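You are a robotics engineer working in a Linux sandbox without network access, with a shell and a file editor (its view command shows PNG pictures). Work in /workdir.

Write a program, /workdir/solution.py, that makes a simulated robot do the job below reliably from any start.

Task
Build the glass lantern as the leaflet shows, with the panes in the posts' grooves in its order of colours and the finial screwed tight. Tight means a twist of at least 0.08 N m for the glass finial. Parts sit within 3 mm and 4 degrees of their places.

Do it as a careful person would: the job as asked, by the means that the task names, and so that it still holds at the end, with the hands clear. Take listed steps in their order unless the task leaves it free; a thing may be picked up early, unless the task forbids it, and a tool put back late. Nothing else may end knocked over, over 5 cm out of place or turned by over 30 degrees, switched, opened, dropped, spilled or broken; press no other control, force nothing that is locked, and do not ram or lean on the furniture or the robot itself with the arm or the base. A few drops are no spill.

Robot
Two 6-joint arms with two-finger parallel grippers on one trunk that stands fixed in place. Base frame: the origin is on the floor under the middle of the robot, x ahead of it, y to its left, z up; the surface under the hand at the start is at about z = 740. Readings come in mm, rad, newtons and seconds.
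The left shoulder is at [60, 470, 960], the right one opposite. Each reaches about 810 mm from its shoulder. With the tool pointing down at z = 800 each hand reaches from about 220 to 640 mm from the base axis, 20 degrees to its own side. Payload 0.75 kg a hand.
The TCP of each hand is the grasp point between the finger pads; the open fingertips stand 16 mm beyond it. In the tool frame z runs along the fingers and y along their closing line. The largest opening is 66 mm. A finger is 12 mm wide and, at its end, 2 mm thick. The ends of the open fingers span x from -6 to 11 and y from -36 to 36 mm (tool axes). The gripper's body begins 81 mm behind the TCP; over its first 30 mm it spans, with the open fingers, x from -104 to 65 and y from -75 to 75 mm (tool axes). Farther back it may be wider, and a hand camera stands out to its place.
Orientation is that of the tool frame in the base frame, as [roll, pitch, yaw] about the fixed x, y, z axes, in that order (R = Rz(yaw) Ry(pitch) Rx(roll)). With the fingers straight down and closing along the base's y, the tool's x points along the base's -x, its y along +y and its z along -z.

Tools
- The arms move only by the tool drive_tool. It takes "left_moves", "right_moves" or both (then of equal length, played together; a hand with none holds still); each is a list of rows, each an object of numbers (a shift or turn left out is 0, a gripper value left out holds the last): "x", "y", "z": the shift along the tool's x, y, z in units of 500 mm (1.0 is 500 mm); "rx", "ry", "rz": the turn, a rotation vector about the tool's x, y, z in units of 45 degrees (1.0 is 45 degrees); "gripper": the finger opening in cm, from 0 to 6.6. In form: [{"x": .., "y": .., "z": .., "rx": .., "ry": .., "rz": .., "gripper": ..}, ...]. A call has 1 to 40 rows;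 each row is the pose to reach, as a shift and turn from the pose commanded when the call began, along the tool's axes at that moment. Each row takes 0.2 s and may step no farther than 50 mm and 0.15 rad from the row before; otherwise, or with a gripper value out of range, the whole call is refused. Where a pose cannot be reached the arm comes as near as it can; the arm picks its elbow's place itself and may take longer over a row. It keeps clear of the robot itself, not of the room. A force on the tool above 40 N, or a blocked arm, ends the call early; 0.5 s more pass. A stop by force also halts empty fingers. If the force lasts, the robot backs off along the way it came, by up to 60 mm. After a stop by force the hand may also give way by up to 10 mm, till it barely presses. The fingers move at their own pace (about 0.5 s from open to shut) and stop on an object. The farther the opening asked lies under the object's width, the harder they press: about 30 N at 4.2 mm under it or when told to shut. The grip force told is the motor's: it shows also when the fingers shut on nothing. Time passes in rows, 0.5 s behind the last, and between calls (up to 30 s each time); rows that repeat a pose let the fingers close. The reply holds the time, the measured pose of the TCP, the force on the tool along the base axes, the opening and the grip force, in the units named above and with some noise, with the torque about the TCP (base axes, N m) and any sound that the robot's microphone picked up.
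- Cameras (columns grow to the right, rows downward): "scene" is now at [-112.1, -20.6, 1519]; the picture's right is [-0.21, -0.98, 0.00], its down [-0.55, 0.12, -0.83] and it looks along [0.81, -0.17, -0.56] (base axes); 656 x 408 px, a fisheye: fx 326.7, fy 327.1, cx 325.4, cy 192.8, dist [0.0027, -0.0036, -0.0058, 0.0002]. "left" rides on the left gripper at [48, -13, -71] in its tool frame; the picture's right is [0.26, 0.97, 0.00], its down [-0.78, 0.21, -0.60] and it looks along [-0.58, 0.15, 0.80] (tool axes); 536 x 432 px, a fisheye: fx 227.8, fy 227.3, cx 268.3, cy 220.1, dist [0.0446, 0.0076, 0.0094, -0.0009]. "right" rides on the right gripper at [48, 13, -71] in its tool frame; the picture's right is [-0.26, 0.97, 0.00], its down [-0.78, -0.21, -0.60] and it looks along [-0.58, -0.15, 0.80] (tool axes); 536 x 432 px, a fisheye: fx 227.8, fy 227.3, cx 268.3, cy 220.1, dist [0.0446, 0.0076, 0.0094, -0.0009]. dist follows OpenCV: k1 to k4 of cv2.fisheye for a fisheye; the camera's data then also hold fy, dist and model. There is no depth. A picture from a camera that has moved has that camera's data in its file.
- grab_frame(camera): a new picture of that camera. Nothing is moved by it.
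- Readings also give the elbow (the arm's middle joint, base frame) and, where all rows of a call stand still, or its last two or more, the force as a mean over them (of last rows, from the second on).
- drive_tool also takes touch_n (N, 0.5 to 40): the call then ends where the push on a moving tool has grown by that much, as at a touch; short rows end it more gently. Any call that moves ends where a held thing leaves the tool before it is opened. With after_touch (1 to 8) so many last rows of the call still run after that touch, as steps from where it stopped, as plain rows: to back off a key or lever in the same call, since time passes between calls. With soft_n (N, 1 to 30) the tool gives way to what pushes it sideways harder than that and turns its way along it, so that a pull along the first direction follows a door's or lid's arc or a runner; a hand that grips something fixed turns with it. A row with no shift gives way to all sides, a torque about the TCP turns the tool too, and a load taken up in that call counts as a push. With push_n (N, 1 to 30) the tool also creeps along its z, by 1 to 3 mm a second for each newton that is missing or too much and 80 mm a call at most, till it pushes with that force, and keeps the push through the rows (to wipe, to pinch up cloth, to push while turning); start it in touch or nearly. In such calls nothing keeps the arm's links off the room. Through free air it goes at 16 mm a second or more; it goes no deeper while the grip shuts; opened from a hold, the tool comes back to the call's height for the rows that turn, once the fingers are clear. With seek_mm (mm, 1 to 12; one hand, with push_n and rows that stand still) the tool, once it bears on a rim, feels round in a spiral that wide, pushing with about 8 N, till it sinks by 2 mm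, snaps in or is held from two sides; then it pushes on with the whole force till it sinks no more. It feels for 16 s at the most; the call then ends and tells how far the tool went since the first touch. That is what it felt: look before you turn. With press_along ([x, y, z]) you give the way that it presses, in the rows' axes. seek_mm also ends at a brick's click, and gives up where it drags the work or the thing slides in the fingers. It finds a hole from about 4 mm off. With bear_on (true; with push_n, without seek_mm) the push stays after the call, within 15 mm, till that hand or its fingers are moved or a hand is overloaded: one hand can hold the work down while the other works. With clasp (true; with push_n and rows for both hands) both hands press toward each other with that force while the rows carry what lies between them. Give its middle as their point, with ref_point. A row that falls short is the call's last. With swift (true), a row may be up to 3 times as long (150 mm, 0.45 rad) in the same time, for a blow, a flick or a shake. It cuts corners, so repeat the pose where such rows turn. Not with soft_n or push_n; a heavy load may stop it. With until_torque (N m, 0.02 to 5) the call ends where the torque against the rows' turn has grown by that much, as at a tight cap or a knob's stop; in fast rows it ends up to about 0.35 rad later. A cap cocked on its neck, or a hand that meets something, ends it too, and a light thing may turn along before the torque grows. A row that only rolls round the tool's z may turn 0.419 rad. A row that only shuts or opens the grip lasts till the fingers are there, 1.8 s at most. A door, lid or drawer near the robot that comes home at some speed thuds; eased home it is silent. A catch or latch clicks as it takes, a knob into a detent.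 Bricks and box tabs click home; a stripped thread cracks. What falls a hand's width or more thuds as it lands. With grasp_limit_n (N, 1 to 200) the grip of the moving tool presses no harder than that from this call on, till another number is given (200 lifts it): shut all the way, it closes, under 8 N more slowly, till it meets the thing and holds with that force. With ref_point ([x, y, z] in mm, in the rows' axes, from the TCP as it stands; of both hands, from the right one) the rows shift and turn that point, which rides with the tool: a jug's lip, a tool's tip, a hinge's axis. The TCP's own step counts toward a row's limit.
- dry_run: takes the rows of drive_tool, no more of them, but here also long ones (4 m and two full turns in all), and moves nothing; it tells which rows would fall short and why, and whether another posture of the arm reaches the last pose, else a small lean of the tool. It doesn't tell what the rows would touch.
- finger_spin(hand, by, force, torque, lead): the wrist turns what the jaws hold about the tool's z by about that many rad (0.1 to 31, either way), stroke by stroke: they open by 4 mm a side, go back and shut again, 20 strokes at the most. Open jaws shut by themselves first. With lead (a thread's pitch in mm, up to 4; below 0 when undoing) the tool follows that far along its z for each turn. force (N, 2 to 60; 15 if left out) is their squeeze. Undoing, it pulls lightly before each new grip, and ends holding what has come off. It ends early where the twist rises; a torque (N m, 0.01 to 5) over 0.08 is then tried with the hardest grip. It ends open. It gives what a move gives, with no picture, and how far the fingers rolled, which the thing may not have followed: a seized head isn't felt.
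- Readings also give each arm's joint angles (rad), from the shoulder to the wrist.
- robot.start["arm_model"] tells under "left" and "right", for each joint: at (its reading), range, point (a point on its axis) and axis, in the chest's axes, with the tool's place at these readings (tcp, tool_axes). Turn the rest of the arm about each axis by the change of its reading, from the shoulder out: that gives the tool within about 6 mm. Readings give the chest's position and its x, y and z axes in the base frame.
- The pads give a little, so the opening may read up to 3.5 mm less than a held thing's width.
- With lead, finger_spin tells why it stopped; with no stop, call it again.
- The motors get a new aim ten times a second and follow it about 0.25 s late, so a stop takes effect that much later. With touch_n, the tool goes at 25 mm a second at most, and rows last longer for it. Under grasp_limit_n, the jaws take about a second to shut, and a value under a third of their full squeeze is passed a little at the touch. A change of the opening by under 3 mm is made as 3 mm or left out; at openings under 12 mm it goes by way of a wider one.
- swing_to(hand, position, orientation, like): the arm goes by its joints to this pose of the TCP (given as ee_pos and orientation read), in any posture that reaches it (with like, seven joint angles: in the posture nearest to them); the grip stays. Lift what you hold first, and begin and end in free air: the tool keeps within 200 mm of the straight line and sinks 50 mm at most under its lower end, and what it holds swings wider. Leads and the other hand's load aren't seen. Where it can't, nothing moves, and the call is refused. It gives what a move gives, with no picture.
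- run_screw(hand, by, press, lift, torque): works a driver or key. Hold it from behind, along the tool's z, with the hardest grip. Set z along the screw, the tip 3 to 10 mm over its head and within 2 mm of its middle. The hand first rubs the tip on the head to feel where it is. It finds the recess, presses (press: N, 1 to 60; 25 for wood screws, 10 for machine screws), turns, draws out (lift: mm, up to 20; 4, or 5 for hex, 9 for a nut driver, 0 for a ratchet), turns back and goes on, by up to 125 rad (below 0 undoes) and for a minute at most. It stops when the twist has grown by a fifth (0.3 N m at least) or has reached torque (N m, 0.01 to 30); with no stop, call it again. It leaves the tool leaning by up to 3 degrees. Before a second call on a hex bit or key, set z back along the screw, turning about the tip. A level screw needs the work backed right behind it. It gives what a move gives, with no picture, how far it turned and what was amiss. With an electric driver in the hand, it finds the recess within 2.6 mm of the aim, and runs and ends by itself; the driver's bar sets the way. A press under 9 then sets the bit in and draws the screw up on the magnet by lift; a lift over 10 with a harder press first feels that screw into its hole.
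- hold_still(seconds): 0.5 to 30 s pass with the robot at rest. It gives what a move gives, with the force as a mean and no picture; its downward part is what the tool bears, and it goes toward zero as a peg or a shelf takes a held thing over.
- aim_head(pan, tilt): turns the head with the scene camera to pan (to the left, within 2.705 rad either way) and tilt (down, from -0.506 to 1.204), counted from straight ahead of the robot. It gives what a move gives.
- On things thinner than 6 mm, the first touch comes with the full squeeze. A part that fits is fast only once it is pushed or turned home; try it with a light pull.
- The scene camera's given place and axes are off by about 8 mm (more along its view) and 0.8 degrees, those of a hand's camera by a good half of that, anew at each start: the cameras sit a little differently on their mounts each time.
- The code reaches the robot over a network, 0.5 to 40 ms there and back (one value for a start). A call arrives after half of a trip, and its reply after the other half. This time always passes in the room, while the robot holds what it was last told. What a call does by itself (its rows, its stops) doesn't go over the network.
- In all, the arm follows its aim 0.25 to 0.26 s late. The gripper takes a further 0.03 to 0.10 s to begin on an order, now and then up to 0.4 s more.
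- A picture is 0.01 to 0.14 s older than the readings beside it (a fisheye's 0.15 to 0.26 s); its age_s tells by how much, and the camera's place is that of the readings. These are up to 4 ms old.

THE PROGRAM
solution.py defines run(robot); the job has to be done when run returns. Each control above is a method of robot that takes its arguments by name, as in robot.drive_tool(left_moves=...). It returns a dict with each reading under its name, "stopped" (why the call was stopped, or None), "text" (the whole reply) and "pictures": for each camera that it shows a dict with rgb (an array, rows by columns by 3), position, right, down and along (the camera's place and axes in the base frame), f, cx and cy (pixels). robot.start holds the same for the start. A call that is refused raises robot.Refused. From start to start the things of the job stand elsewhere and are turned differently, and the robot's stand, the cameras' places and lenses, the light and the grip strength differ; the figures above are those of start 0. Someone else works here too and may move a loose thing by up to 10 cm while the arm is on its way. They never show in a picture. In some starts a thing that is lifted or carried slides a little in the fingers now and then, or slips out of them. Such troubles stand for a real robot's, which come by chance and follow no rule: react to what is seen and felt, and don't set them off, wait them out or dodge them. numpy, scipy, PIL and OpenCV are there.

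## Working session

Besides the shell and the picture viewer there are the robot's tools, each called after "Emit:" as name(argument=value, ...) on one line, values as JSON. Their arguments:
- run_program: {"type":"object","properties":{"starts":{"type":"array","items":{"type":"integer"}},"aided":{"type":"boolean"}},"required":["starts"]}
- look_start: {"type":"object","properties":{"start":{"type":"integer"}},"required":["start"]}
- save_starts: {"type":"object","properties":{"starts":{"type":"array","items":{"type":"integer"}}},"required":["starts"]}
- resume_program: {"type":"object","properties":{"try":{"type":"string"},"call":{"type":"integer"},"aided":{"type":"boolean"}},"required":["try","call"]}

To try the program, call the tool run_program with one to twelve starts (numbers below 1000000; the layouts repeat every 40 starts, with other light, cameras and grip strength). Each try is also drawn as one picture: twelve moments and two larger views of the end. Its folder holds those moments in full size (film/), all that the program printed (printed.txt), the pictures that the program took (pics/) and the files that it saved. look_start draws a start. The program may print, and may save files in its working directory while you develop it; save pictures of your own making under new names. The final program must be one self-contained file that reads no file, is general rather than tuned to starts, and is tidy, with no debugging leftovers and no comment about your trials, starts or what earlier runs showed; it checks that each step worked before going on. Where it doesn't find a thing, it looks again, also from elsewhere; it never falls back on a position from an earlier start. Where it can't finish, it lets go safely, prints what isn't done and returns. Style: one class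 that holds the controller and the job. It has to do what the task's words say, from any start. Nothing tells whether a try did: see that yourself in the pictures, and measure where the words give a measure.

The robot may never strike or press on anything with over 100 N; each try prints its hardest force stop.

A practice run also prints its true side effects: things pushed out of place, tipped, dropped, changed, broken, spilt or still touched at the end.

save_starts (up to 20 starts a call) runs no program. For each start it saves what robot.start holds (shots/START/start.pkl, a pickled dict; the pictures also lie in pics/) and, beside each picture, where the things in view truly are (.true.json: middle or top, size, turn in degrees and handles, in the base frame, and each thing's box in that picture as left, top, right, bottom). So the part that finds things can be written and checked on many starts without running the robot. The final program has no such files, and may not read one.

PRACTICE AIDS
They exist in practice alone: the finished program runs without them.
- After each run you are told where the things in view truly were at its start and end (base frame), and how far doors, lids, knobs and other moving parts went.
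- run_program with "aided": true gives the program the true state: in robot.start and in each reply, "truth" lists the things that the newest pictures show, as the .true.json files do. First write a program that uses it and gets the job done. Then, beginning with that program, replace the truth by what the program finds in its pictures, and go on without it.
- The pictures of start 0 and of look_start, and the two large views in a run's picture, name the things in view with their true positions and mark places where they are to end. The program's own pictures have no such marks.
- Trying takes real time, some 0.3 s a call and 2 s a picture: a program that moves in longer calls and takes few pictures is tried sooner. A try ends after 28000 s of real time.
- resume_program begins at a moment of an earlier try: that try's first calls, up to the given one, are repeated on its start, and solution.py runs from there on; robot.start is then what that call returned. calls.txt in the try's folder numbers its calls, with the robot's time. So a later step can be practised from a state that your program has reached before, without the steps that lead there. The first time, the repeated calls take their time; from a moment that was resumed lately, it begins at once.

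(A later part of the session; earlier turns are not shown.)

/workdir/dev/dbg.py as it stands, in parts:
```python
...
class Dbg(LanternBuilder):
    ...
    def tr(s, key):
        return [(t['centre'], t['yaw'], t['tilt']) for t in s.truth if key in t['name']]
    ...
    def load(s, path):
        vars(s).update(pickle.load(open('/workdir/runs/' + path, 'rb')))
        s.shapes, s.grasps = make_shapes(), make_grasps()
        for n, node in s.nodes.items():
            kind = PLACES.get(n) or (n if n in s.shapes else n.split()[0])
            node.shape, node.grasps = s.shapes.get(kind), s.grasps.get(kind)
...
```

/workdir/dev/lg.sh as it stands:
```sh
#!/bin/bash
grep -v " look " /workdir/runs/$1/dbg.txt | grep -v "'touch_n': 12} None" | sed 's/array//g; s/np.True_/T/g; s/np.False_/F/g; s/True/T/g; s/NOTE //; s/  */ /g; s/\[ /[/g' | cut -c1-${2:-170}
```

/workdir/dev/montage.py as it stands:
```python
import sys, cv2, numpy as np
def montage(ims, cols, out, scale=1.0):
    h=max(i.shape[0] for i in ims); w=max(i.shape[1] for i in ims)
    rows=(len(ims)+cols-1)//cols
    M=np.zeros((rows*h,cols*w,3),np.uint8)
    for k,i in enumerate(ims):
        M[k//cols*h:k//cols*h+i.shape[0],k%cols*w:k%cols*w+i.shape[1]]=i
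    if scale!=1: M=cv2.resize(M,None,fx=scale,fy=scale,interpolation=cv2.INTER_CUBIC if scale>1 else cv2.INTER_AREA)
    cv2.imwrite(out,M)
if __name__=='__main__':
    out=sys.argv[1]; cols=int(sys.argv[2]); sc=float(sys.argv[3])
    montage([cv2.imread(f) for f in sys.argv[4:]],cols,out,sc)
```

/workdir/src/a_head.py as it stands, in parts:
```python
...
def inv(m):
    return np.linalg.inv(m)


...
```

```bash
cd /workdir; cp solution.py tmp/sol_026.py; dev/lg.sh 026_start209 150 | head -120
```

```text
[4 6s] search plinth [388.9 10.1 -0. ] 0.39
[4 6s] search roof [362.6 182.3 0.1] 0.39
[4 6s] search pane stand [512.4 -239.9 -1.6] 0.4
[4 6s] search post stand [561.8 195.2 -1.4] 0.38
[6 6s] search tea light [689.1 165.3 -0.1] 0.37
[6 6s] search finial [718. -35.1 -0.1] 0.47
[8 13s] jump tea light [1.6 9. 0.5 0. -0. 0. ] 0.53 0.6 F [-2. -0.6 1.5]
[8 13s] votes [[1, 0, 11, 0], [14, 0, 0, 3], [0, 12, 2, 0], [1, 0, 0, 12]]
[13 25s] grooves post 0 [24.7 13.1 8.7 9.2] 0 F [-1.9 2.6 -0.6]
[13 25s] grooves post 1 [21.2 15.8 5.2 6.1] 0 F [-1.9 2.6 -0.6]
[13 25s] grooves post 2 [6.8 15.5 22.5 4.8] 1 F [-1.9 2.6 -0.6]
[13 25s] grooves post 3 [10.4 5.8 3.5 12.6] 3 F [-1.9 2.6 -0.6]
[13 25s] DUMP 13
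[13 25s] PLAN plinth set_down left 0.53 0.3 [338. -48. 740.] F [-1.9 2.6 -0.6]
[21 36s] pick plinth [-1.5 0.1 0.1 0.1 0. 0.3] F [-2.4 1.9 1.7]
[22 38s] width 44.2 32.6 F [-3. 1.9 3.1]
[31 50s] DUMP 31
[31 50s] SETBACK the next part is out of reach F [0.4 0. -1. ]
[35 61s] jump tea light [-7.9 -3.3 -0.3 -0. 0. -0. ] 0.33 0.65 F
[36 61s] jump tea light [-3.5 -3.7 -0. -0. 0. -0. ] 0.36 0.78 F
[37 61s] DUMP 37
[37 61s] SETBACK the next part is out of reach F
[38 61s] jump tea light [0.7 3. 0. 0. -0. 0. ] 0.54 0.68 F
[39 61s] jump tea light [-1. -2.5 0. -0. -0. -0. ] 0.69 0.77 F
[40 61s] DUMP 40
[40 61s] SETBACK the next part is out of reach F
[43 61s] search tea light [638.1 -212. -0.2] 0.5
[43 61s] DUMP 43
[43 61s] PLAN pane stand drag right 0.51 0.45 [501.7 -250.6 740.1] F
[47 74s] jump pane stand [0.8 -4.3 -0.9 0.1 -0.1 0.2] 0.55 0.71 F [-2.8 0.5 0.8]
[47 74s] jump post stand [0.1 -12.3 -4.3 -0.1 -0.4 -5. ] 0.73 0.95 F [-2.8 0.5 0.8]
[51 77s] pick pane stand [-0.2 0.8 1.2 0.1 0.1 0.2] F [-3.2 -0.2 -0.2]
[52 79s] width 3.2 32.5 F [-1. 0.2 0.7]
[53 79s] REPLY drive_tool {'touch_n': 25} None | right joints allow a turn about the tool's z of: [4.712, -1.222]
[56 85s] jump post stand [-1.6 -2.9 0.9 0. 0.1 -2.6] 0.71 0.92 F [-0.6 0.2 -0.9]
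[56 85s] DUMP 56
[56 85s] PLAN pane stand drag right 0.51 0.45 [477.9 -260.5 740. ] F [-0.6 0.2 -0.9]
[66 94s] pick pane stand [-0.5 -0.2 -0.3 -0.1 -0.2 -0.2] F [-0.2 -0.3 -1.7]
[67 96s] width 3.2 33.0 F [-0.1 0.2 -0.8]
[68 96s] REPLY drive_tool {'touch_n': 25} None | right joints allow a turn about the tool's z of: [4.712, -1.222]
[71 102s] DUMP 71
[71 102s] PLAN tea light insert right 0.39 0.6 [0. 0. 24.] F [0.7 -0.7 -1.3]
[77 110s] pick tea light [-1. -0.4 0.1 -0.2 -0.2 0. ] F [0.7 -0.1 1.3]
[78 111s] width 36.2 33.4 F [-1. -1.3 4.6]
[82 117s] jump post stand [2.7 -0.9 -0.1 -0. 0. 9.5] 0.57 1.01 F [0.3 0.4 0.8]
[86 120s] dock tea light [0.5 -0.1 0.5 -0. 0.1 0.3] F [0.1 0.6 0.6]
[87 128s] swept [2.4 1.7 3.7 -3.8 4.1 -0. ] F [-0.2 -3.2 5. ]
[88 128s] seen [0.3 0.7 3.5 -3.7 4.1 -0.1] F [-0.2 -3.2 5. ]
[89 130s] home [1.8 1.7 1.8 0.6 -0.1 -0.1] F [0. 0. 8.]
[92 134s] seated tea light [0.9 1.1 1. 0.8 -0.3 -0.1] F [0.4 1.2 -2.4]
[92 134s] DUMP 92
[92 134s] PLAN post 3 insert left 0.41 0.6 [43. -43. 10.] F [0.4 1.2 -2.4]
[95 146s] grooves post 3 [13.1 12.1 5.6 4.3] 0 F [-2.5 1.9 0.1]
[99 150s] pick post 3 [-1.2 -0.8 -0.5 0.1 -0.4 -0.3] F [0. -1.2 1.1]
[100 152s] width 17.0 32.9 F [-1.6 0.6 2.3]
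[108 162s] dock post 3 [-1.8 2. -0.1 -0. 0.3 0. ] F [0.5 0. 1.1]
[110 173s] swept [1.1 -2.9 11. 9.9 10. 0.4] F [-1.5 0.3 4.4]
[111 173s] jump post 3 [-6.1 1.9 -0.1 1.1 3.2 0.6] 0.94 1.06 F [-1.5 0.3 4.4]
[111 173s] seen [-5.3 -0.7 12.4 11. 13.3 1.3] F [-1.5 0.3 4.4]
[115 178s] jump post 3 [4.1 0.8 1.2 0.4 -2.3 -0.8] 0.95 1.03 F [-1.9 3.8 -0.4]
[117 179s] dock post 3 [1.8 -1.2 -4.3 0.6 -0.4 0.3] F [2.8 -5.2 -0.6]
[119 191s] swept [-9.1 10.4 14.8 -10. -8.6 -0.5] F [0.8 -1.1 4.3]
[120 191s] seen [-8.2 8.7 14.2 -10.9 -8.6 -1.7] F [0.8 -1.1 4.3]
[124 196s] jump post 3 [-1.8 -0.7 0. -0.1 0.5 1.8] 0.94 1.05 F [2. -2.7 -0.2]
[126 198s] dock post 3 [-1.8 3.8 2.3 0.2 0.4 0.2] F [-2. 2. 0.5]
[128 209s] swept [-0.7 -2.7 11.3 9.9 10.2 0.2] F [1. 0. 5.4]
[129 209s] jump post 3 [-4.4 1.5 -2.1 0.9 2.4 0.6] 1.0 1.07 F [1. 0. 5.4]
[129 209s] seen [-5.8 -0.4 10.5 10.8 12.5 0.9] F [1. 0. 5.4]
[133 213s] jump post 3 [3.5 0.8 2.8 0.4 -2. -0.9] 0.96 1.02 F [-2.8 4.1 0. ]
[135 215s] dock post 3 [1.4 -1.8 -4.3 -0.1 -0.4 0.2] F [2.6 -5.2 -0.2]
[137 227s] swept [-6.4 10.6 15.2 -9.2 -8.9 -0.2] F [-1.6 0.5 4.4]
[138 227s] seen [-6. 10.2 15.2 -9.3 -8.9 -0.7] F [-1.6 0.5 4.4]
[142 232s] jump post 3 [-3.2 -1. -1.6 -0.4 1.9 1.8] 0.9 1.03 F [3. -3.4 -1. ]
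[144 233s] dock post 3 [-2.2 2.5 2.9 0.2 0.4 0.1] F [-2.2 2.5 -0.4]
[146 244s] swept [1. -2.7 10.1 10. 10. 0.5] F [-0.5 0.8 4.4]
[147 244s] jump post 3 [-6.5 1.8 -2.1 1. 3.4 0.8] 0.95 1.06 F [-0.5 0.8 4.4]
[147 244s] seen [-6.4 -0.3 9.7 11.2 13.4 1.4] F [-0.5 0.8 4.4]
[151 249s] jump post 3 [3.5 0.8 -0.1 0.4 -2.1 -0.7] 0.95 0.99 F [-1.4 2.2 0.4]
[153 250s] dock post 3 [1.3 -4.7 -4.4 0. -0.3 0.4] F [1.6 -4.6 -0.1]
[155 263s] swept [-7.1 11.3 10.4 -9.5 -9. -0.4] F [0.2 -1.9 3.8]
[156 263s] seen [-7. 10. 11.6 -10.1 -9.3 -1.2] F [0.2 -1.9 3.8]
[158 264s] SETBACK the post 3 does not go in F [0.1 -2.7 -0.1]
[164 274s] jump finial [-6.8 -0.2 -0.2 0. 0. -0. ] 0.34 0.65 F
[164 274s] PLAN post 3 insert left 0.41 0.6 [43. -43. 10.] F
[166 281s] jump post 3 [-3. -0.9 -0. -0.4 1.8 1.6] 0.99 1.05 F [-2.9 4.2 -1. ]
[170 285s] dock post 3 [-2. 1. 1.3 -0. 0.4 -0.2] F [0.4 -0.6 0.5]
[172 296s] swept [0.7 -3. 12.4 10.1 10.1 0. ] F [0. -0.4 6.3]
[173 296s] jump post 3 [-5. 1.5 -0. 0.9 2.6 0.7] 0.97 1.03 F [0. -0.4 6.3]
[173 296s] seen [-6.2 -0.1 9. 11.1 12.9 0.9] F [0. -0.4 6.3]
[179 302s] dock post 3 [2.2 -0.3 1.1 -0.1 0.3 0.2] F [-0.3 0.2 0.4]
[181 314s] swept [-2.4 11. 7.8 -9.7 -9.4 -0.5] F [1.9 -0.9 5.2]
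[182 314s] jump post 3 [11.1 -2.1 2.9 -1.2 -5.6 -1.6] 0.76 1.0 F [1.9 -0.9 5.2]
[182 314s] seen [7.7 10. 16.5 -10.8 -15.3 -1.9] F [1.9 -0.9 5.2]
[186 319s] jump post 3 [-3.6 -0.9 -2.2 -0.3 1.9 0.8] 0.93 1.04 F [2.6 -2.8 -0.9]
[188 320s] dock post 3 [-2.2 2.5 0.9 -0.1 0.2 -0.3] F [-2.4 3.4 0.3]
[190 332s] swept [-0.9 -4.2 11.4 9.8 10.2 0.5] F [0.1 -1.9 6.5]
[191 332s] seen [-2.7 -2. 12.2 11. 10.7 1.2] F [0.1 -1.9 6.5]
[192 337s] home [-8.6 0.1 10.1 -0.2 1.4 0.3] F [1.2 -0.4 11.2]
[194 339s] jump post 3 [3.1 -1.2 2.7 -0.7 -1.5 -0.4] 1.0 1.08 F [-0.3 0.7 -1.8]
[196 341s] jump post 3 [3.5 0.7 -0.5 0.4 -2.1 -0.7] 0.97 1.02 F [-2.9 4.6 -1. ]
[198 342s] dock post 3 [1.3 -2.1 -3.9 -0. -0.4 -0.2] F [3.1 -6. 0. ]
[200 354s] swept [-9.9 10.9 12.9 -9.6 -8.6 -0.2] F [1.9 -3.7 7.3]
[201 354s] seen [-8.7 9.7 14.1 -10.4 -8.8 -1.3] F [1.9 -3.7 7.3]
[205 359s] jump post 3 [-1.4 -0.7 -0. -0.1 0.3 2.1] 0.94 1.04 F [3.4 -3.3 -0.7]
[207 360s] dock post 3 [-2.1 2.1 2.2 -0. -0. 0. ] F [-2. 1.7 -0.2]
[209 372s] swept [0.7 -2.2 10.9 9.7 10.2 0.3] F [-1. 0.3 2.7]
[210 372s] jump post 3 [-5.3 1.4 -0.7 0.8 2.8 0.5] 0.95 1.04 F [-1. 0.3 2.7]
[210 372s] seen [-5.6 -0.8 12.3 10.6 13.3 1. ] F [-1. 0.3 2.7]
[214 376s] jump post 3 [3.4 0.7 -0.2 0.4 -1.9 -0.7] 0.98 1.03 F [-3. 3.4 0.4]
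[216 378s] dock post 3 [2.1 -3.9 -4.5 -0.2 -0.3 0.4] F [2.9 -4.9 0.3]
[218 390s] swept [-10.6 10.3 14.2 -9.8 -8.6 -0.6] F [1.9 -2.9 6. ]
[219 390s] seen [-9. 8.9 14.1 -10.6 -9. -2. ] F [1.9 -2.9 6. ]
[221 392s] SETBACK the post 3 does not go in F [1. -1.2 -1.7]
[227 402s] jump finial [0.3 -0.4 -0. 0. 0. -0. ] 0.62 0.74 F
[227 402s] PLAN post 3 insert left 0.41 0.6 [43. -43. 10.] F
[233 412s] dock post 3 [-1.2 4.1 0.3 0.4 0.1 0. ] F [-0.1 0.7 0.5]
[235 423s] swept [0.9 -4.2 14. 9.6 10.2 0.3] F [-0.7 0.1 5.3]
[236 423s] jump post 3 [-3.2 0.9 0.4 0.5 1.9 0.5] 1.01 1.05 F [-0.7 0.1 5.3]
[236 423s] seen [-2.6 -3.3 15.4 10.2 12.2 0.8] F [-0.7 0.1 5.3]
[240 428s] jump post 3 [3.4 0.7 -0.6 0.3 -2. -0.8] 0.97 1.02 F [-1.7 4.8 -0.9]
```

View /workdir/runs/026_start204/film.png

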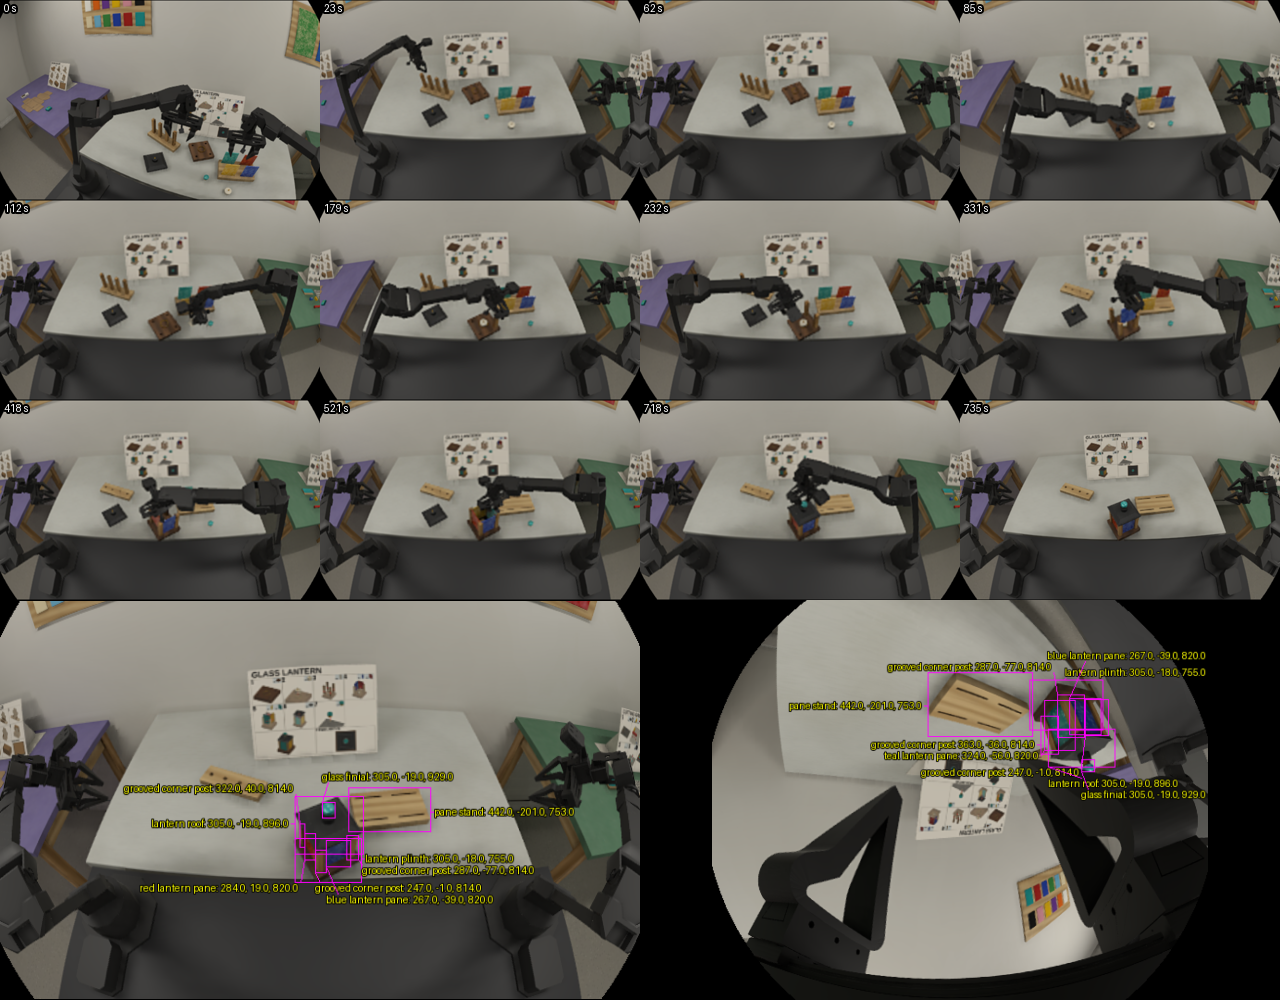

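```bash
cd /workdir; for r in runs/026_*; do stat -c '%n %y' $r/state13.pkl $r/log.pkl | cut -c1-70; ls $r/v*.pkl | wc -l; done; python - <<'E'
import pickle,numpy as np
np.set_printoptions(precision=3,suppress=True,linewidth=200)
L=pickle.load(open('/workdir/runs/026_start209/log.pkl','rb'))
for c,h,cmd,q,F,T,o in L:
    if 100<=c<=131: print(c,cmd,(q-cmd)*1000//1,F)
E
sed -n 105,122p runs/026_start209/calls.txt | cut -c1-150
```

```text
runs/026_start200/state13.pkl 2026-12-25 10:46:08.238559668 +0000
runs/026_start200/log.pkl 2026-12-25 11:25:16.673108820 +0000
204
runs/026_start204/state13.pkl 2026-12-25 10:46:09.441888906 +0000
runs/026_start204/log.pkl 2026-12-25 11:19:34.660151656 +0000
171
runs/026_start209/state13.pkl 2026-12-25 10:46:14.936020419 +0000
runs/026_start209/log.pkl 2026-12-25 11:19:50.865682320 +0000
185
runs/026_start213/state13.pkl 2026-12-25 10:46:10.531361341 +0000
runs/026_start213/log.pkl 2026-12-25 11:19:49.964622544 +0000
169
100 [ 0.751  0.807  1.078 -0.58   0.912  1.148] [-4. 10.  1. -3.  2. -1.] [-1.6, 0.6, 2.3]
101 [ 0.751  0.744  1.022 -0.548  0.987  1.087] [-2. 43.  9. -4.  6.  3.] [-0.5, 0.3, -1.3]
103 [ 0.932  0.763  1.011  0.419  0.879 -0.773] [-3.  6. -2. -8.  6.  2.] [-0.5, 0.0, -0.4]
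105 [ 0.812  0.75   1.187  0.854  0.796 -1.139] [ 1.  6.  2. -9. -2.  7.] [0.7, 0.3, 1.0]
107 [ 0.82   0.759  1.191  0.865  0.787 -1.155] [-2.  5.  8.  6. -5. -4.] [0.5, 0.0, 1.1]
109 [ 0.808  0.771  1.196  0.877  0.778 -1.174] [ 1.  4.  7.  9. -3. -6.] [-0.9, -0.1, 3.1]
110 [ 0.802  0.773  1.204  0.877  0.778 -1.187] [ 1.  2.  2. 10.  1.  4.] [-1.5, 0.3, 4.4]
112 [ 0.802  0.726  1.183  0.866  0.799 -1.15 ] [ 1. 38.  4. -1. -3. -3.] [2.4, -1.0, -1.5]
114 [ 1.053  0.96   0.613  0.038  1.176 -0.531] [ 0.  4. 22.  4. -2. -6.] [-1.9, 3.8, -0.4]
116 [ 1.043  0.876  0.777  0.045  1.035 -0.524] [-3. 37.  3.  5.  2. -3.] [2.8, -5.2, -0.6]
118 [ 1.053  0.884  0.785  0.047  1.016 -0.525] [  6.  23.  11.  -4. -11.   4.] [0.8, -3.0, -0.1]
119 [ 1.07   0.915  0.784  0.048  1.013 -0.514] [  2.  -1.   2.  -9. -10.   3.] [0.8, -1.1, 4.3]
121 [ 1.07   0.875  0.747  0.048  1.038 -0.514] [ 2. 31. 14. -3.  2.  1.] [1.1, -0.3, -1.6]
123 [ 0.822  0.727  1.169  0.793  0.798 -1.056] [  5.  27.   2. -13.  -7.   1.] [2.0, -2.7, -0.2]
125 [ 0.816  0.771  1.138  0.8    0.824 -1.095] [ 7. -2. 25.  7. -7.  2.] [-2.0, 2.0, 0.5]
127 [ 0.825  0.781  1.145  0.813  0.809 -1.108] [-9. 10.  4.  0.  8. -5.] [-1.6, 1.9, 0.5]
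128 [ 0.807  0.784  1.166  0.813  0.809 -1.129] [ 2.  6. -4. 13.  2.  1.] [1.0, 0.0, 5.4]
130 [ 0.807  0.741  1.137  0.807  0.833 -1.097] [ 1. 38. 11.  0.  1. -3.] [-0.2, 0.2, -1.3]
105 160.7 s drive_tool
106 160.7 s grab_frame
107 161.9 s drive_tool
108 161.9 s grab_frame
109 170.7 s drive_tool
110 173.0 s drive_tool
111 173.1 s grab_frame
112 175.0 s drive_tool
113 175.0 s grab_frame
114 177.7 s drive_tool
115 177.7 s grab_frame
116 179.0 s drive_tool
117 179.0 s grab_frame
118 187.8 s drive_tool
119 191.3 s drive_tool
120 191.3 s grab_frame
121 193.2 s drive_tool
122 193.2 s grab_frame
```

```bash
cd /workdir; for r in 204 213 200; do echo == $r; dev/lg.sh 026_start$r 130 | grep -E "PLAN|dock|seen|SETBACK|DROP|side|seated" | sed -E 's/ F( |$).*//; s/^\[[0-9]+ [0-9]+s\] //' | awk '/PLAN/{printf "\n"} {printf "%s; ", $0}' | sed -E 's/(dock|seated) (post|pane) [0-9]/\1/g; s/(\[[^ ]+ [^ ]+ [^ ]+) [^ ]+ [^ ]+ [^ ]+\]/\1]/g'; echo; done
```

```text
== 204

PLAN finial set_down right 0.55 0.0 [305. -275. 740.]; 
PLAN plinth set_down left 0.38 0.45 [302. -24. 740.]; 
PLAN tea light insert right 0.55 0.15 [0. 0. 24.]; dock tea light [0.7 0.8 0.9]; seen [0.3 0.6 2.3]; seated tea light [0.4 1.6 0.1]; 
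PLAN post 1 insert left 0.54 0.3 [-43. -43. 10.]; dock [-3.5 -0.9 2.4]; seen [-0.1 -3.2 9.7]; seated [0.1 -0.4 -1.1]; 
PLAN post 0 insert left 0.54 0.3 [43. -43. 10.]; dock [-1.2 -1.7 2.1]; seen [-0.9 -0.7 9.7]; seated [0.4 0.4 0.]; 
PLAN post 2 insert left 0.55 0.15 [43. 43. 10.]; dock [1.2 -1.6 -0.7]; seen [-0.2 0.2 9.6 9.8 10.2 -0. ]; seated [-0. -0.7 -0.5]; 
PLAN post 3 insert left 0.55 0.15 [-43. 43. 10.]; dock [-0.2 -1.4 -2.2]; seen [-0.6 -0.7 10.2]; seated [-1. -0.3 -0.4]; 
PLAN pane 3 glaze right 0.55 0.15 [-43. 0. 24.]; side 1; seated [0.8 -0.4 -0.7]; 
PLAN pane 0 glaze right 0.54 0.3 [0. 43. 24.]; side 1; side -1; seated [1.1 1.5 -0.9]; 
PLAN pane 2 glaze right 0.47 0.45 [43. -0. 24.]; side 1; seated [-0.1 -0.4 -0.6]; 
PLAN pane 1 glaze right 0.55 0.15 [0. -43. 24.]; side 1; seated [0.9 -0.6 -1.]; 
PLAN roof insert left 0.55 0.15 [0. 0. 131.]; dock roof [-0.9 -1.7 3.2]; seen [-1.7 -0.2 5.5]; seated roof [-0.5 0.4 0.5 -0.1 -0.4 -0. ]; 
PLAN finial start_thread right 0.52 0.0 [0. 0. 176.5]; 
== 213

PLAN plinth set_down left 0.55 0.15 [314. -24. 740.]; 
PLAN tea light insert right 0.55 0.15 [0. 0. 24.]; dock tea light [-0.3 0.8 0.2]; seen [0.7 -0.3 2.3]; seated tea light [0.4 1.1 0.5]; 
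PLAN post 0 insert left 0.38 0.3 [43. -43. 10.]; dock [1.7 0.1 0.3]; seen [-0.5 -0.5 10.6 -10. 10.1 -0. ]; seated [0.1 -0. -0.8]; 
PLAN post 3 insert left 0.45 0.6 [-43. 43. 10.]; dock [0.4 0.3 -0.2]; seen [-0.1 -1.1 12.1 -11.3 10.5 -0. ]; seated [0.1 -0.2 -0.5]; 
PLAN post 2 insert left 0.51 0.45 [-43. -43. 10.]; dock [-1.7 0.3 0. -0.1 0.1 0. ]; seen [-1. -1. 9.4]; seated [-0.2 -1.1 -0.9]; 
PLAN post 1 insert left 0.55 0.15 [43. 43. 10.]; dock [-2.7 0.8 0.]; seen [-0.1 -0.4 10.5]; seated [0.4 -0.7 -0.5]; 
PLAN pane 1 glaze right 0.54 0.3 [43. -0. 24.]; side -1; seated [0.2 0.5 -0.4]; 
PLAN pane 2 glaze right 0.55 0.15 [0. -43. 24.]; side -1; seated [-0.9 -1.1 -0.1]; 
PLAN pane 0 glaze right 0.55 0.15 [-43. 0. 24.]; side -1; seated [-0.1 0.3 0.]; 
PLAN pane 3 glaze right 0.43 0.6 [0. 43. 24.]; side -1; side 1; side -1; seated [0.4 -0.4 0.5]; 
PLAN roof insert left 0.53 0.3 [0. 0. 131.]; dock roof [-2. -0.3 0.6]; seen [-0.8 -0.5 5.1]; seated roof [-0.9 0.3 1.6 0. -0.2 -0. ]; 
PLAN finial start_thread right 0.53 0.0 [0. 0. 176.5]; 
== 200

PLAN finial set_down left 0.55 0.0 [280. 200. 740.]; 
PLAN plinth set_down left 0.48 0.45 [326. 24. 740.]; 
PLAN tea light insert right 0.55 0.15 [0. 0. 24.]; dock tea light [2.6 -0.3 1.2]; seen [0.3 0.5 2.9 -4.1 -4.2 -0. ]; seated tea light [0.9 0.7 0.8]; 
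PLAN post 3 insert left 0.54 0.3 [43. 43. 10.]; dock [0.6 -1.7 0.7]; seen [-0.9 -0.9 9.6]; seated [0.3 0.4 -1.2]; 
PLAN post 0 insert left 0.55 0.15 [-43. -43. 10.]; dock [2.7 0.6 1.6]; seen [0.1 -0.3 10.8]; seated [-0.2 0.2 -0.9]; 
PLAN post 1 insert left 0.55 0.15 [43. -43. 10.]; dock [-2.1 -0.1 0.7 -0.2 0.3 -0. ]; seen [-0.7 -1.6 9.2]; seated [0.2 -0.5 -1.3]; 
PLAN post 2 insert left 0.55 0.15 [-43. 43. 10.]; dock [-0.7 0.5 -0.1]; seen [0.3 -0.4 11.1]; seated [0.6 0.2 -1.2]; 
PLAN pane 1 glaze right 0.43 0.6 [-43. 0. 24.]; side 1; seated [-1.3 -0.1 -1.]; 
PLAN pane 2 glaze right 0.4 0.6 [0. 43. 24.]; side -1; side 1; side -1; side 1; SETBACK the pane 2 is not seen where it should be; 
PLAN pane 2 glaze left 0.54 0.3 [0. 43. 24.]; side 1; seated [0.8 -0.2 -1.5]; 
PLAN pane 0 glaze right 0.54 0.3 [43. -0. 24.]; side -1; seated [-0.3 -0.4 -0.7]; 
PLAN pane 3 glaze right 0.54 0.3 [0. -43. 24.]; side -1; seated [-0.4 0.6 0.1]; 
PLAN roof insert left 0.55 0.15 [0. 0. 131.]; dock roof [0.8 0.7 1.2]; seen [0.3 1.3 7.]; dock roof [0.9 -0.5 2.1 -0. -0.3 -0. ]; seen [0.7 -1. 3.9]; seated roof [-0.5 1. 0.4]; 
PLAN finial start_thread left 0.46 0.0 [0. 0. 176.5]; 
```

```bash
cd /workdir; dev/lg.sh 026_start200 150 | awk '/PLAN pane 2/{p=1} /PLAN pane 0/{p=0} p' | sed 's/jump //' | head -80
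```

```text
[191 330s] PLAN pane 2 glaze right 0.4 0.6 [0. 43. 24.] F [0.4 0.5 -1.7]
[197 338s] pick pane 2 [-1. 0. 0.3 -0.2 -0.1 -0.1] F [1. 0.4 1. ]
[198 340s] width 3.2 24.8 F [-0.8 0.7 3. ]
[202 346s] side -1 F [3.7 2.4 -0.8]
[204 347s] go (28, 0, -8, 0.2) [7.1 -1.7 130.4 0.1 -11.5 -0.2] [42.4 -43.9] [T, T, T] F [2.4 3. -1.8]
[206 349s] go (28, 0, 8, 0.2) [9.5 -1. 117.3 -0.2 -11.6 0. ] [42. -44.1] [T, T, T] F [0.4 0.3 -0.5]
[208 355s] go (44, 0, 8, 0.17) [-3.3 1.1 115.5 -0.1 -10.4 -0.1] [41.5 -48.1] [T, T, T] F [-0.6 0.1 -2.3]
[210 359s] go (38.5, 0, 11, 0) [-0.8 0.2 103.7 0.1 -0.4 0.1] [41.7 -45.4] [T, T, T] F [-2.2 -2.2 -1.2]
[212 363s] go (38.5, 0, 20, 0) [0.7 -1.4 94.3 -0.3 0.1 0.2] [41.6 -44.7] [T, T, T] F [-2. -2.1 -1.5]
[214 367s] go (38.5, 0, 65, 0) [1.7 0.4 50.6 0.2 -0.3 -0.1] [41.7 -45.5] [T, T, T] F [1.8 -0.4 0. ]
[215 371s] side 1 F [0.5 0.1 -1.4]
[217 372s] go (28, 0, -8, 0.2) [-5.4 2.1 134.5 -0.3 11.1 0. ] [41.5 -44.4] [T, T, T] F [-2.5 -3. -1.8]
[219 374s] go (28, 0, 8, 0.2) [-9.4 -2.2 115. 0.1 11.1 0.3] [42. -43.3] [T, T, T] F [1.9 2.5 -0.4]
[221 380s] go (44, 0, 8, 0.17) [3.9 -0.1 110.1 0.1 10.5 -0.2] [45.5 -44. ] [T, T, T] F [1.7 2.7 -0.6]
[223 384s] go (38.5, 0, 11, 0) [0.3 1.2 102.2 0.4 -0.2 -0.1] [43.1 -44.7] [T, T, T] F [2.8 3.7 0.1]
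[225 388s] go (38.5, 0, 20, 0) [-0.5 -0.4 96.7 -0.2 -0.3 -0. ] [42.2 -45.6] [T, T, T] F [-2.2 -2.2 -1.4]
[227 392s] go (38.5, 0, 65, 0) [0.1 -2. 53.2 -0.2 -0.2 -0. ] [41.4 -45.6] [T, T, T] F [-1.2 0.5 1. ]
[229 396s] go (38.5, 0, 108, 0) [-0.1 -0.6 7.3 -0. 0.1 -0.2] [41.9 -50.5] [None, T, T] F [0.7 -0.3 -0.7]
[230 401s] side -1 F [0.2 -0.4 -2.4]
[232 402s] go (28, 0, -8, 0.2) [8.2 -1.9 128.5 -0.4 -10.7 0.2] [43.5 -44.4] [T, T, T] F [2.6 3.2 -1.3]
[234 404s] go (28, 0, 8, 0.2) [10.8 0.8 116.6 -0.1 -11.5 0.1] [42.6 -44.5] [T, T, T] F [-0.1 0.2 0.5]
[236 410s] go (44, 0, 8, 0.17) [-4.3 1.9 115.9 0.3 -10.3 0.2] [41.7 -49.1] [T, T, T] F [-0.5 -0.2 -1.9]
[238 415s] go (38.5, 0, 11, 0) [-1.4 -0.3 102.9 0.4 -0.1 -0.3] [43.8 -46.2] [T, T, T] F [-1.9 -2.2 -1.8]
[240 419s] go (38.5, 0, 20, 0) [1.4 0.4 94.6 -0.3 -0.2 0.3] [42.1 -45. ] [T, T, T] F [-2.4 -2.7 -1.7]
[242 422s] go (38.5, 0, 65, 0) [1.8 -0.2 50.4 -0.2 -0.2 0.3] [41.9 -45.4] [T, T, T] F [0.6 -0.6 -0.5]
[244 426s] go (38.5, 0, 108, 0) [0.3 -0.4 8.4 -0. -0. 0.1] [41.4 -47.8] [None, T, T] F [0.1 0. 0.8]
[245 431s] side 1 F [-0.9 0.1 -2.1]
[247 432s] go (28, 0, -8, 0.2) [-6.4 1.5 130.7 -0.3 10.9 0.1] [41.6 -44.6] [T, T, T] F [-3. -4.3 -1.7]
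[249 434s] go (28, 0, 8, 0.2) [-10.4 -0.9 116. 0.1 11.6 0.1] [41.2 -44.5] [T, T, T] F [-0.8 0.5 0.8]
[251 440s] go (44, 0, 8, 0.17) [3.2 -1. 109.5 0.2 10.3 0. ] [44.4 -44.5] [T, T, T] F [2.7 4.8 -0.3]
[253 444s] go (38.5, 0, 11, 0) [-0.1 0. 102.6 0.2 -0.2 -0.1] [43.7 -45.1] [T, T, T] F [2.5 3. -0.5]
[255 449s] go (38.5, 0, 20, 0) [0.5 -0.6 98.7 -0.4 -0.2 0.1] [43.7 -45. ] [T, T, T] F [-1. -1.1 -0.9]
[257 452s] go (38.5, 0, 65, 0) [-0.9 -1.7 51.7 -0.2 0.2 -0. ] [43.6 -47.4] [T, T, T] F [0.4 0.7 0.2]
[259 456s] go (38.5, 0, 108, 0) [0.1 0.5 7.6 0.2 -0.2 -0. ] [43.1 -45.7] [None, T, T] F [-0.1 0.3 0.8]
[260 459s] home [2. 0.9 -0.1 -0.1 -0.3 0.2] F [0.2 0.2 4.3]
[263 462s] SETBACK the pane 2 is not seen where it should be F [0.6 -0.3 -2.1]
[269 471s] DUMP 269
[269 471s] PLAN pane 2 glaze left 0.54 0.3 [0. 43. 24.] F
[279 482s] pick pane 2 [-0.7 -0.5 0.4 -0.2 -0. 0.3] F [2.4 -2.5 -0.3]
[280 484s] width 3.2 24.6 F [1.6 -2.5 -1. ]
[284 491s] side 1 F [0.7 0.2 -2.9]
[286 493s] go (28, 0, -8, 0.2) [-10.7 0.2 133.8 -0.1 11.5 -0.2] [44.7 -41.4] [T, T, T] F [0.7 -2.2 -0.3]
[288 495s] go (28, 0, 8, 0.2) [-9.1 -0.4 114.2 -0.2 11.3 0.2] [44.5 -41.6] [T, T, T] F [-0.1 -0.7 0.8]
[290 500s] go (44, 0, 8, 0.17) [6.3 0.7 110.9 0.1 9.7 -0.1] [50.5 -41.6] [T, T, T] F [-2. 2.4 -1.9]
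[292 505s] go (38.5, 0, 11, 0) [0.3 0.1 102.7 0.4 -0. 0.2] [44.7 -41.5] [T, T, T] F [-1.9 2.1 -0.9]
[294 509s] go (38.5, 0, 20, 0) [-3. 0.5 97.3 -0.1 0.4 -0.2] [44.3 -44.5] [T, T, T] F [0.6 -0.6 -0.1]
[296 513s] go (38.5, 0, 65, 0) [-1.3 -0.2 51.8 -0.2 0.2 0. ] [44.2 -44.2] [T, T, T] F [-0.4 0. 0.3]
[298 516s] go (38.5, 0, 108, 0) [-1.1 -0.3 7.4 -0. 0.1 -0.3] [44.3 -46.2] [None, T, T] F [0.2 -0.2 -0.5]
[299 519s] home [0.8 -0.2 -1.4 0. -0.1 0.3] F [-0.3 0.8 5.1]
[302 522s] seated pane 2 [0.8 -0.2 -1.5 0.1 -0.1 0.4] F [-0.1 -0.3 -2. ]
[302 522s] DUMP 302
```

```bash
cd /workdir/dev; cat z1.py sh.py shm.py; grep -E "^\[(108|111|117|120|129|138) " ../runs/026_start209/dbg.txt | grep look
```

```text
from rv import *
ims=[]
for a in sys.argv[1:]:
    run,i,n,z,r=a.split(':'); b,cam=load(run,int(i),True); v=b.picture(cam)
    for names in ([],[n]+(['finial'] if n=='roof' else [])): ims.append(draw(b,v,240//int(r),(n,float(z),int(r)),names,.45))
show(ims[::2]+ims[1::2],len(ims)//2)
# sh.py run cols scale [crop x0,y0,x1,y1] ids... : overlays
import sys,pickle,cv2,numpy as np
from montage import montage
run,cols,sc=sys.argv[1],int(sys.argv[2]),float(sys.argv[3]); ims=[]; crop=None; raw=False
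for a in sys.argv[4:]:
    if a=='raw': raw=not raw; continue
    if ',' in a: crop=[int(x) for x in a.split(',')]; continue
    d=pickle.load(open(f'/workdir/runs/{run}/v{int(a):03d}.pkl','rb'))
    im=cv2.resize((255*(d['data']['rgb'][:,:,::-1]/255.)**.7).astype(np.uint8),None,fx=sc,fy=sc,interpolation=cv2.INTER_CUBIC)
    if not raw:
        for u in (d['pts']+.5)*sc-.5: cv2.circle(im,(int(u[0]*16),int(u[1]*16)),10,(255,0,255),-1,cv2.LINE_AA,4)
    if crop: im=np.ascontiguousarray(im[int(crop[1]*sc):int(crop[3]*sc),int(crop[0]*sc):int(crop[2]*sc)])
    cv2.putText(im,a,(4,16),0,.6,(0,255,255),2); ims.append(im)
montage(ims,cols,'/workdir/tmp/m.png')
# shm.py cols scale run:id ... overlays from several runs
import sys,pickle,cv2,numpy as np
from montage import montage
cols,sc=int(sys.argv[1]),float(sys.argv[2]); ims=[]; crop=None; raw=False
for a in sys.argv[3:]:
    if a=='raw': raw=not raw; continue
    if ',' in a: crop=[int(x) for x in a.split(',')]; continue
    run,i=a.split(':')
    d=pickle.load(open(f'/workdir/runs/{run}/v{int(i):03d}.pkl','rb'))
    im=cv2.resize((255*(d['data']['rgb'][:,:,::-1]/255.)**.7).astype(np.uint8),None,fx=sc,fy=sc,interpolation=cv2.INTER_CUBIC)
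    if not raw:
        for u in (d['pts']+.5)*sc-.5: cv2.circle(im,(int(u[0]*16),int(u[1]*16)),10,(255,0,255),-1,cv2.LINE_AA,4)
    if crop: im=np.ascontiguousarray(im[int(crop[1]*sc):int(crop[3]*sc),int(crop[0]*sc):int(crop[2]*sc)])
    cv2.putText(im,a,(4,16),0,.6,(0,255,255),2); ims.append(im)
montage(ims,cols,'/workdir/tmp/m.png')
[108 162s] look 49 left plinth 92 q0.91 c0.55 s1, pane stand 122 q0.68 c0.72 s1, post 3 492 q0.88 c0.72 s0
[111 173s] look 50 left plinth 98 q0.92 c0.45 s0, pane stand 95 q0.71 c0.50 s1, post 3 485 q0.85 c0.71 s0
[117 179s] look 53 left plinth 122 q0.92 c0.53 s1, pane stand 121 q0.63 c0.93 s3, post 3 487 q0.78 c0.90 s1
[120 191s] look 54 left plinth 111 q0.94 c0.67 s0, pane stand 139 q0.60 c0.86 s3, post 3 488 q0.79 c0.84 s8
[129 209s] look 58 left plinth 108 q0.90 c0.49 s0, pane stand 94 q0.72 c0.51 s0, post 3 477 q0.85 c0.72 s0
[138 227s] look 62 left plinth 119 q0.94 c0.68 s0, pane stand 137 q0.62 c0.81 s1, post 3 496 q0.77 c0.90 s0
```

```bash
cd /workdir/dev; python sh.py 026_start209 3 1.5 130,60,430,300 49 50 54 raw 49 50 54; python - <<'E'
import pickle,numpy as np
for i in (49,50,53,54,58,62):
    d=pickle.load(open(f'/workdir/runs/026_start209/v{i:03d}.pkl','rb'))
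    T=d['truth']; pl=[t for t in T if 'plinth' in t['name']][0]; po=[t for t in T if 'corner post' in t['name'] and t['centre'][0]<450]
    P=d['poses']; e=P['post 3']@[0,0,64.5,1]; ep=P['plinth']
    print(i,pl['centre'],pl['yaw'],[(t['centre'],t['tilt']) for t in po],'est rel',(e[:3]-ep[:3,3]).round(1),'true rel',(np.array(po[0]['centre'])-pl['centre']+[0,0,15]).round(1), ep[:3,3].round(1))
E
```

```text
49 [344.0, -46.0, 755.0] -80.0 [([398.0, -69.0, 832.0], 13)] est rel [ 55.3 -26.   91.9] true rel [ 54. -23.  92.] [343.1 -43.9 739.9]
50 [344.0, -46.0, 755.0] -80.0 [([404.0, -66.0, 824.0], 16)] est rel [ 60.8 -22.9  84.1] true rel [ 60. -20.  84.] [343.4 -43.6 739.9]
53 [344.0, -46.0, 755.0] -80.0 [([389.0, -86.0, 827.0], 13)] est rel [ 45.1 -42.3  87.8] true rel [ 45. -40.  87.] [343.4 -43.7 739.8]
54 [344.0, -46.0, 755.0] -80.0 [([376.0, -100.0, 828.0], 14)] est rel [ 32.5 -55.6  86.9] true rel [ 32. -54.  88.] [343.  -43.8 739.8]
58 [345.0, -46.0, 755.0] -80.0 [([404.0, -67.0, 825.0], 16)] est rel [ 60.6 -24.4  82.4] true rel [ 59. -21.  85.] [343.4 -43.3 739.8]
62 [345.0, -46.0, 755.0] -80.0 [([376.0, -99.0, 828.0], 13)] est rel [ 32.6 -53.9  88.1] true rel [ 31. -53.  88.] [343.1 -43.7 739.8]
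```

View /workdir/tmp/m.png

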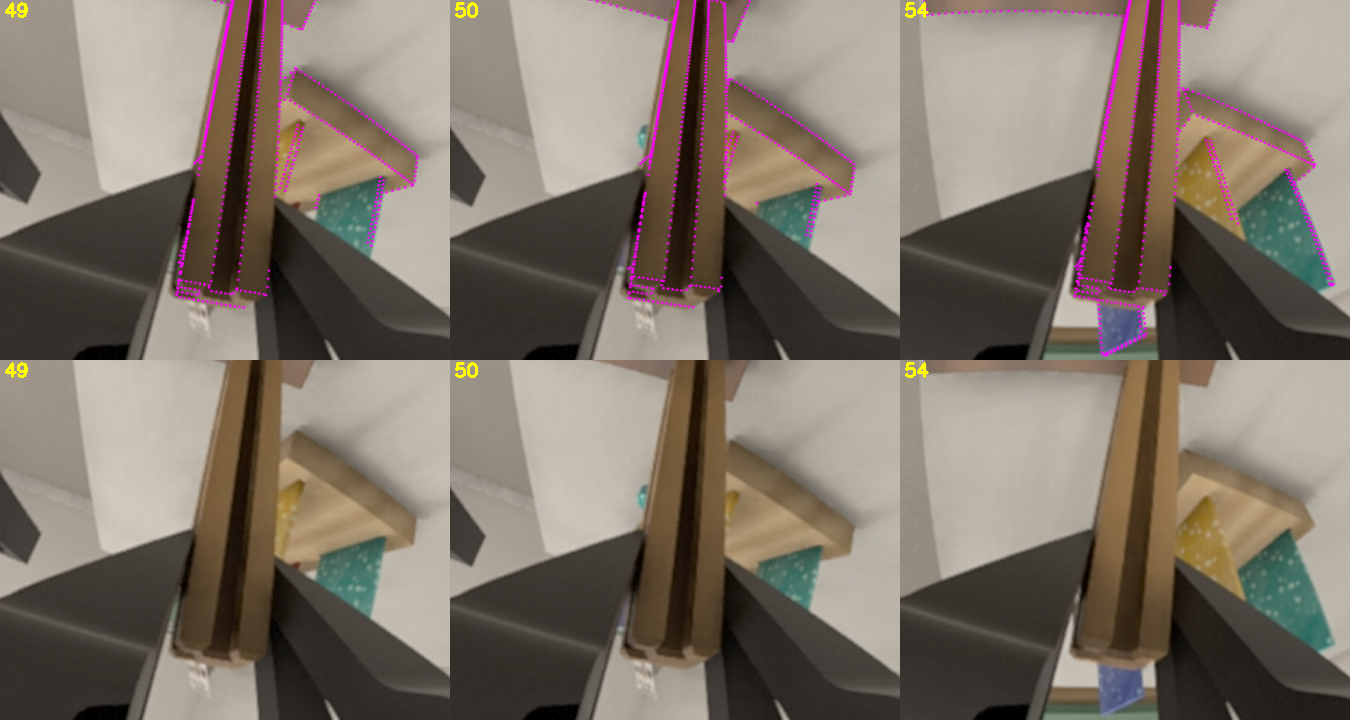

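```bash
cd /workdir/dev; python sh.py 026_start209 3 2 170,0,400,130 49 50 54 raw 49 50 54
```

```text
(no output)
```

View /workdir/tmp/m.png

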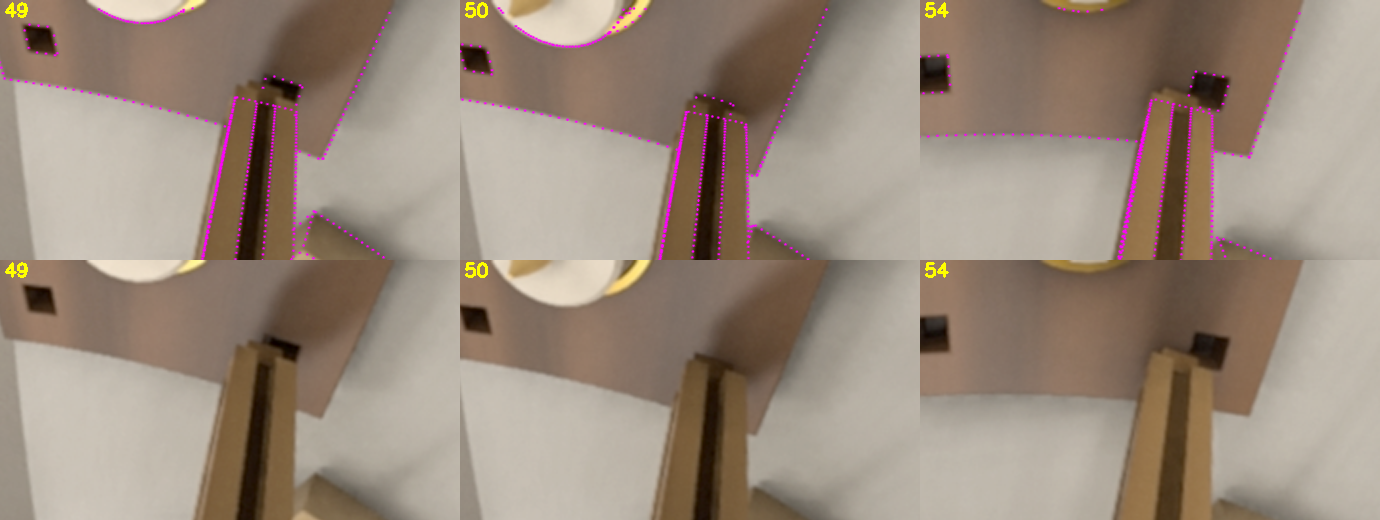

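```bash
cd /workdir/dev; cat > tr.py <<'E'
# tr.py run name key first last : estimate against truth, relative to the plinth
import sys,pickle,numpy as np
np.set_printoptions(precision=1,suppress=True,linewidth=200)
H={'post':64.5,'pane':56.5,'roof':25.5,'tea':19,'finial':14}
def err(run,i,n):
    d=pickle.load(open(f'/workdir/runs/{run}/v{i:03d}.pkl','rb')); T=d['truth']; P=d['poses']
    key={'post':'corner post','pane':'lantern pane','tea':'light'}.get(n.split()[0],n)
    e=(P[n]@[0,0,H[n.split()[0]],1])[:3]; c=[t for t in T if key in t['name']]
    if not c: return None
    t=min(c,key=lambda t:np.linalg.norm(e-t['centre'])); pl=[t for t in T if 'plinth' in t['name']]
    cam=P[d['camera']][:3,:3]; o=e-t['centre']
    r=o-(P['plinth'][:3,3]+[0,0,15]-pl[0]['centre']) if pl else o*np.nan
    return o,r,r@cam,np.degrees(np.arccos(P[n][2,2].clip(-1,1))),t['tilt'],d
if __name__=='__main__':
  run,n=sys.argv[1:3]
  for i in range(int(sys.argv[3]),int(sys.argv[4])+1):
    r=err(run,i,n)
    if r: d=r[5]; print(i,d['camera'],'abs',r[0],'rel',r[1],'cam',r[2],round(r[3],1),r[4],'inhand',(np.linalg.inv(d['poses'][d['camera']+' tool'])@d['poses'][n]@[0,0,108,1])[:3] if d['camera']!='scene' else '')
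E
grep -E "^\[(9[3-9]|10[0-8]) " ../runs/026_start209/dbg.txt | grep look | cut -c1-150; python tr.py 026_start209 "post 3" 42 54
```

```text
[95 146s] look 43 left post stand 390 q0.84 c0.88 s9, post 3 269 q0.74 c0.96 s2
[97 148s] look 44 left post stand 361 q0.78 c0.82 s7, post 3 404 q0.85 c0.91 s3
[99 150s] look 45 left post stand 330 q0.78 c0.74 s7, post 3 523 q0.79 c0.72 s5
[102 154s] look 46 left post stand 324 q0.85 c0.79 s12, post 3 472 q0.87 c0.75 s16
[104 159s] look 47 left plinth 100 q0.93 c0.45 s2, pane stand 110 q0.71 c0.76 s2, post 3 455 q0.88 c0.77 s0
[106 161s] look 48 left plinth 95 q0.91 c0.48 s2, pane stand 118 q0.68 c0.75 s1, post 3 477 q0.88 c0.71 s0
[108 162s] look 49 left plinth 92 q0.91 c0.55 s1, pane stand 122 q0.68 c0.72 s1, post 3 492 q0.88 c0.72 s0
42 right abs [0.9 5.1 0.4] rel [1.7 3.3 0.6] cam [-2.3  1.8  2.3] 0.0 0 inhand [ -58.7 -275.5   -0.2]
43 left abs [0.4 4.7 0.4] rel [1.2 2.9 0.5] cam [2.2 1.6 1.7] 0.7 0 inhand [17.4  5.9 85.8]
44 left abs [-0.4  4.8  0.4] rel [0.4 2.9 0.6] cam [2.5 1.4 1.1] 0.8 0 inhand [22.9 -4.4 30.8]
45 left abs [-0.4  4.9  0.4] rel [0.5 3.1 0.5] cam [2.6 1.4 1.2] 0.7 0 inhand [3.8 0.9 8.5]
46 left abs [1.2 6.8 0.1] rel [2.1 5.  0.2] cam [3.9 1.9 3.2] 1.4 1 inhand [2.5 1.6 8.6]
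47 left abs [ 0.4 -0.4 -0. ] rel [ 1.4 -2.4  0.1] cam [0.6 1.2 2.5] 0.3 1 inhand [2.7 1.6 8.7]
48 left abs [ 0.3 -0.7 -0.4] rel [ 1.2 -2.8 -0.3] cam [0.5 0.5 2.9] 13.5 13 inhand [2.7 1.7 8.7]
49 left abs [ 0.4 -0.9 -0.3] rel [ 1.3 -3.  -0.1] cam [0.5 0.7 3.2] 14.0 13 inhand [2.8 1.7 8.7]
50 left abs [ 0.2 -0.5 -0.1] rel [ 0.8 -2.9  0.1] cam [-0.   0.7  3. ] 17.3 16 inhand [3.  1.8 8.8]
51 left abs [ 0.9 -0.9 -0.1] rel [ 1.4 -3.2  0. ] cam [0.4 0.9 3.4] 17.4 17 inhand [3.1 1.8 8.7]
52 left abs [0.1 0.9 0.4] rel [ 0.8 -1.3  0.5] cam [0.4 1.2 1. ] 15.4 15 inhand [2.1 1.8 8.2]
53 left abs [-0.5 -0.1  0.6] rel [ 0.1 -2.3  0.8] cam [-0.6  1.8  1.5] 13.6 13 inhand [2.1 1.8 8.3]
54 left abs [-0.5  0.6 -1.3] rel [ 0.5 -1.6 -1.1] cam [-0.1 -0.2  2. ] 13.9 14 inhand [3.5 1.3 8.3]
```

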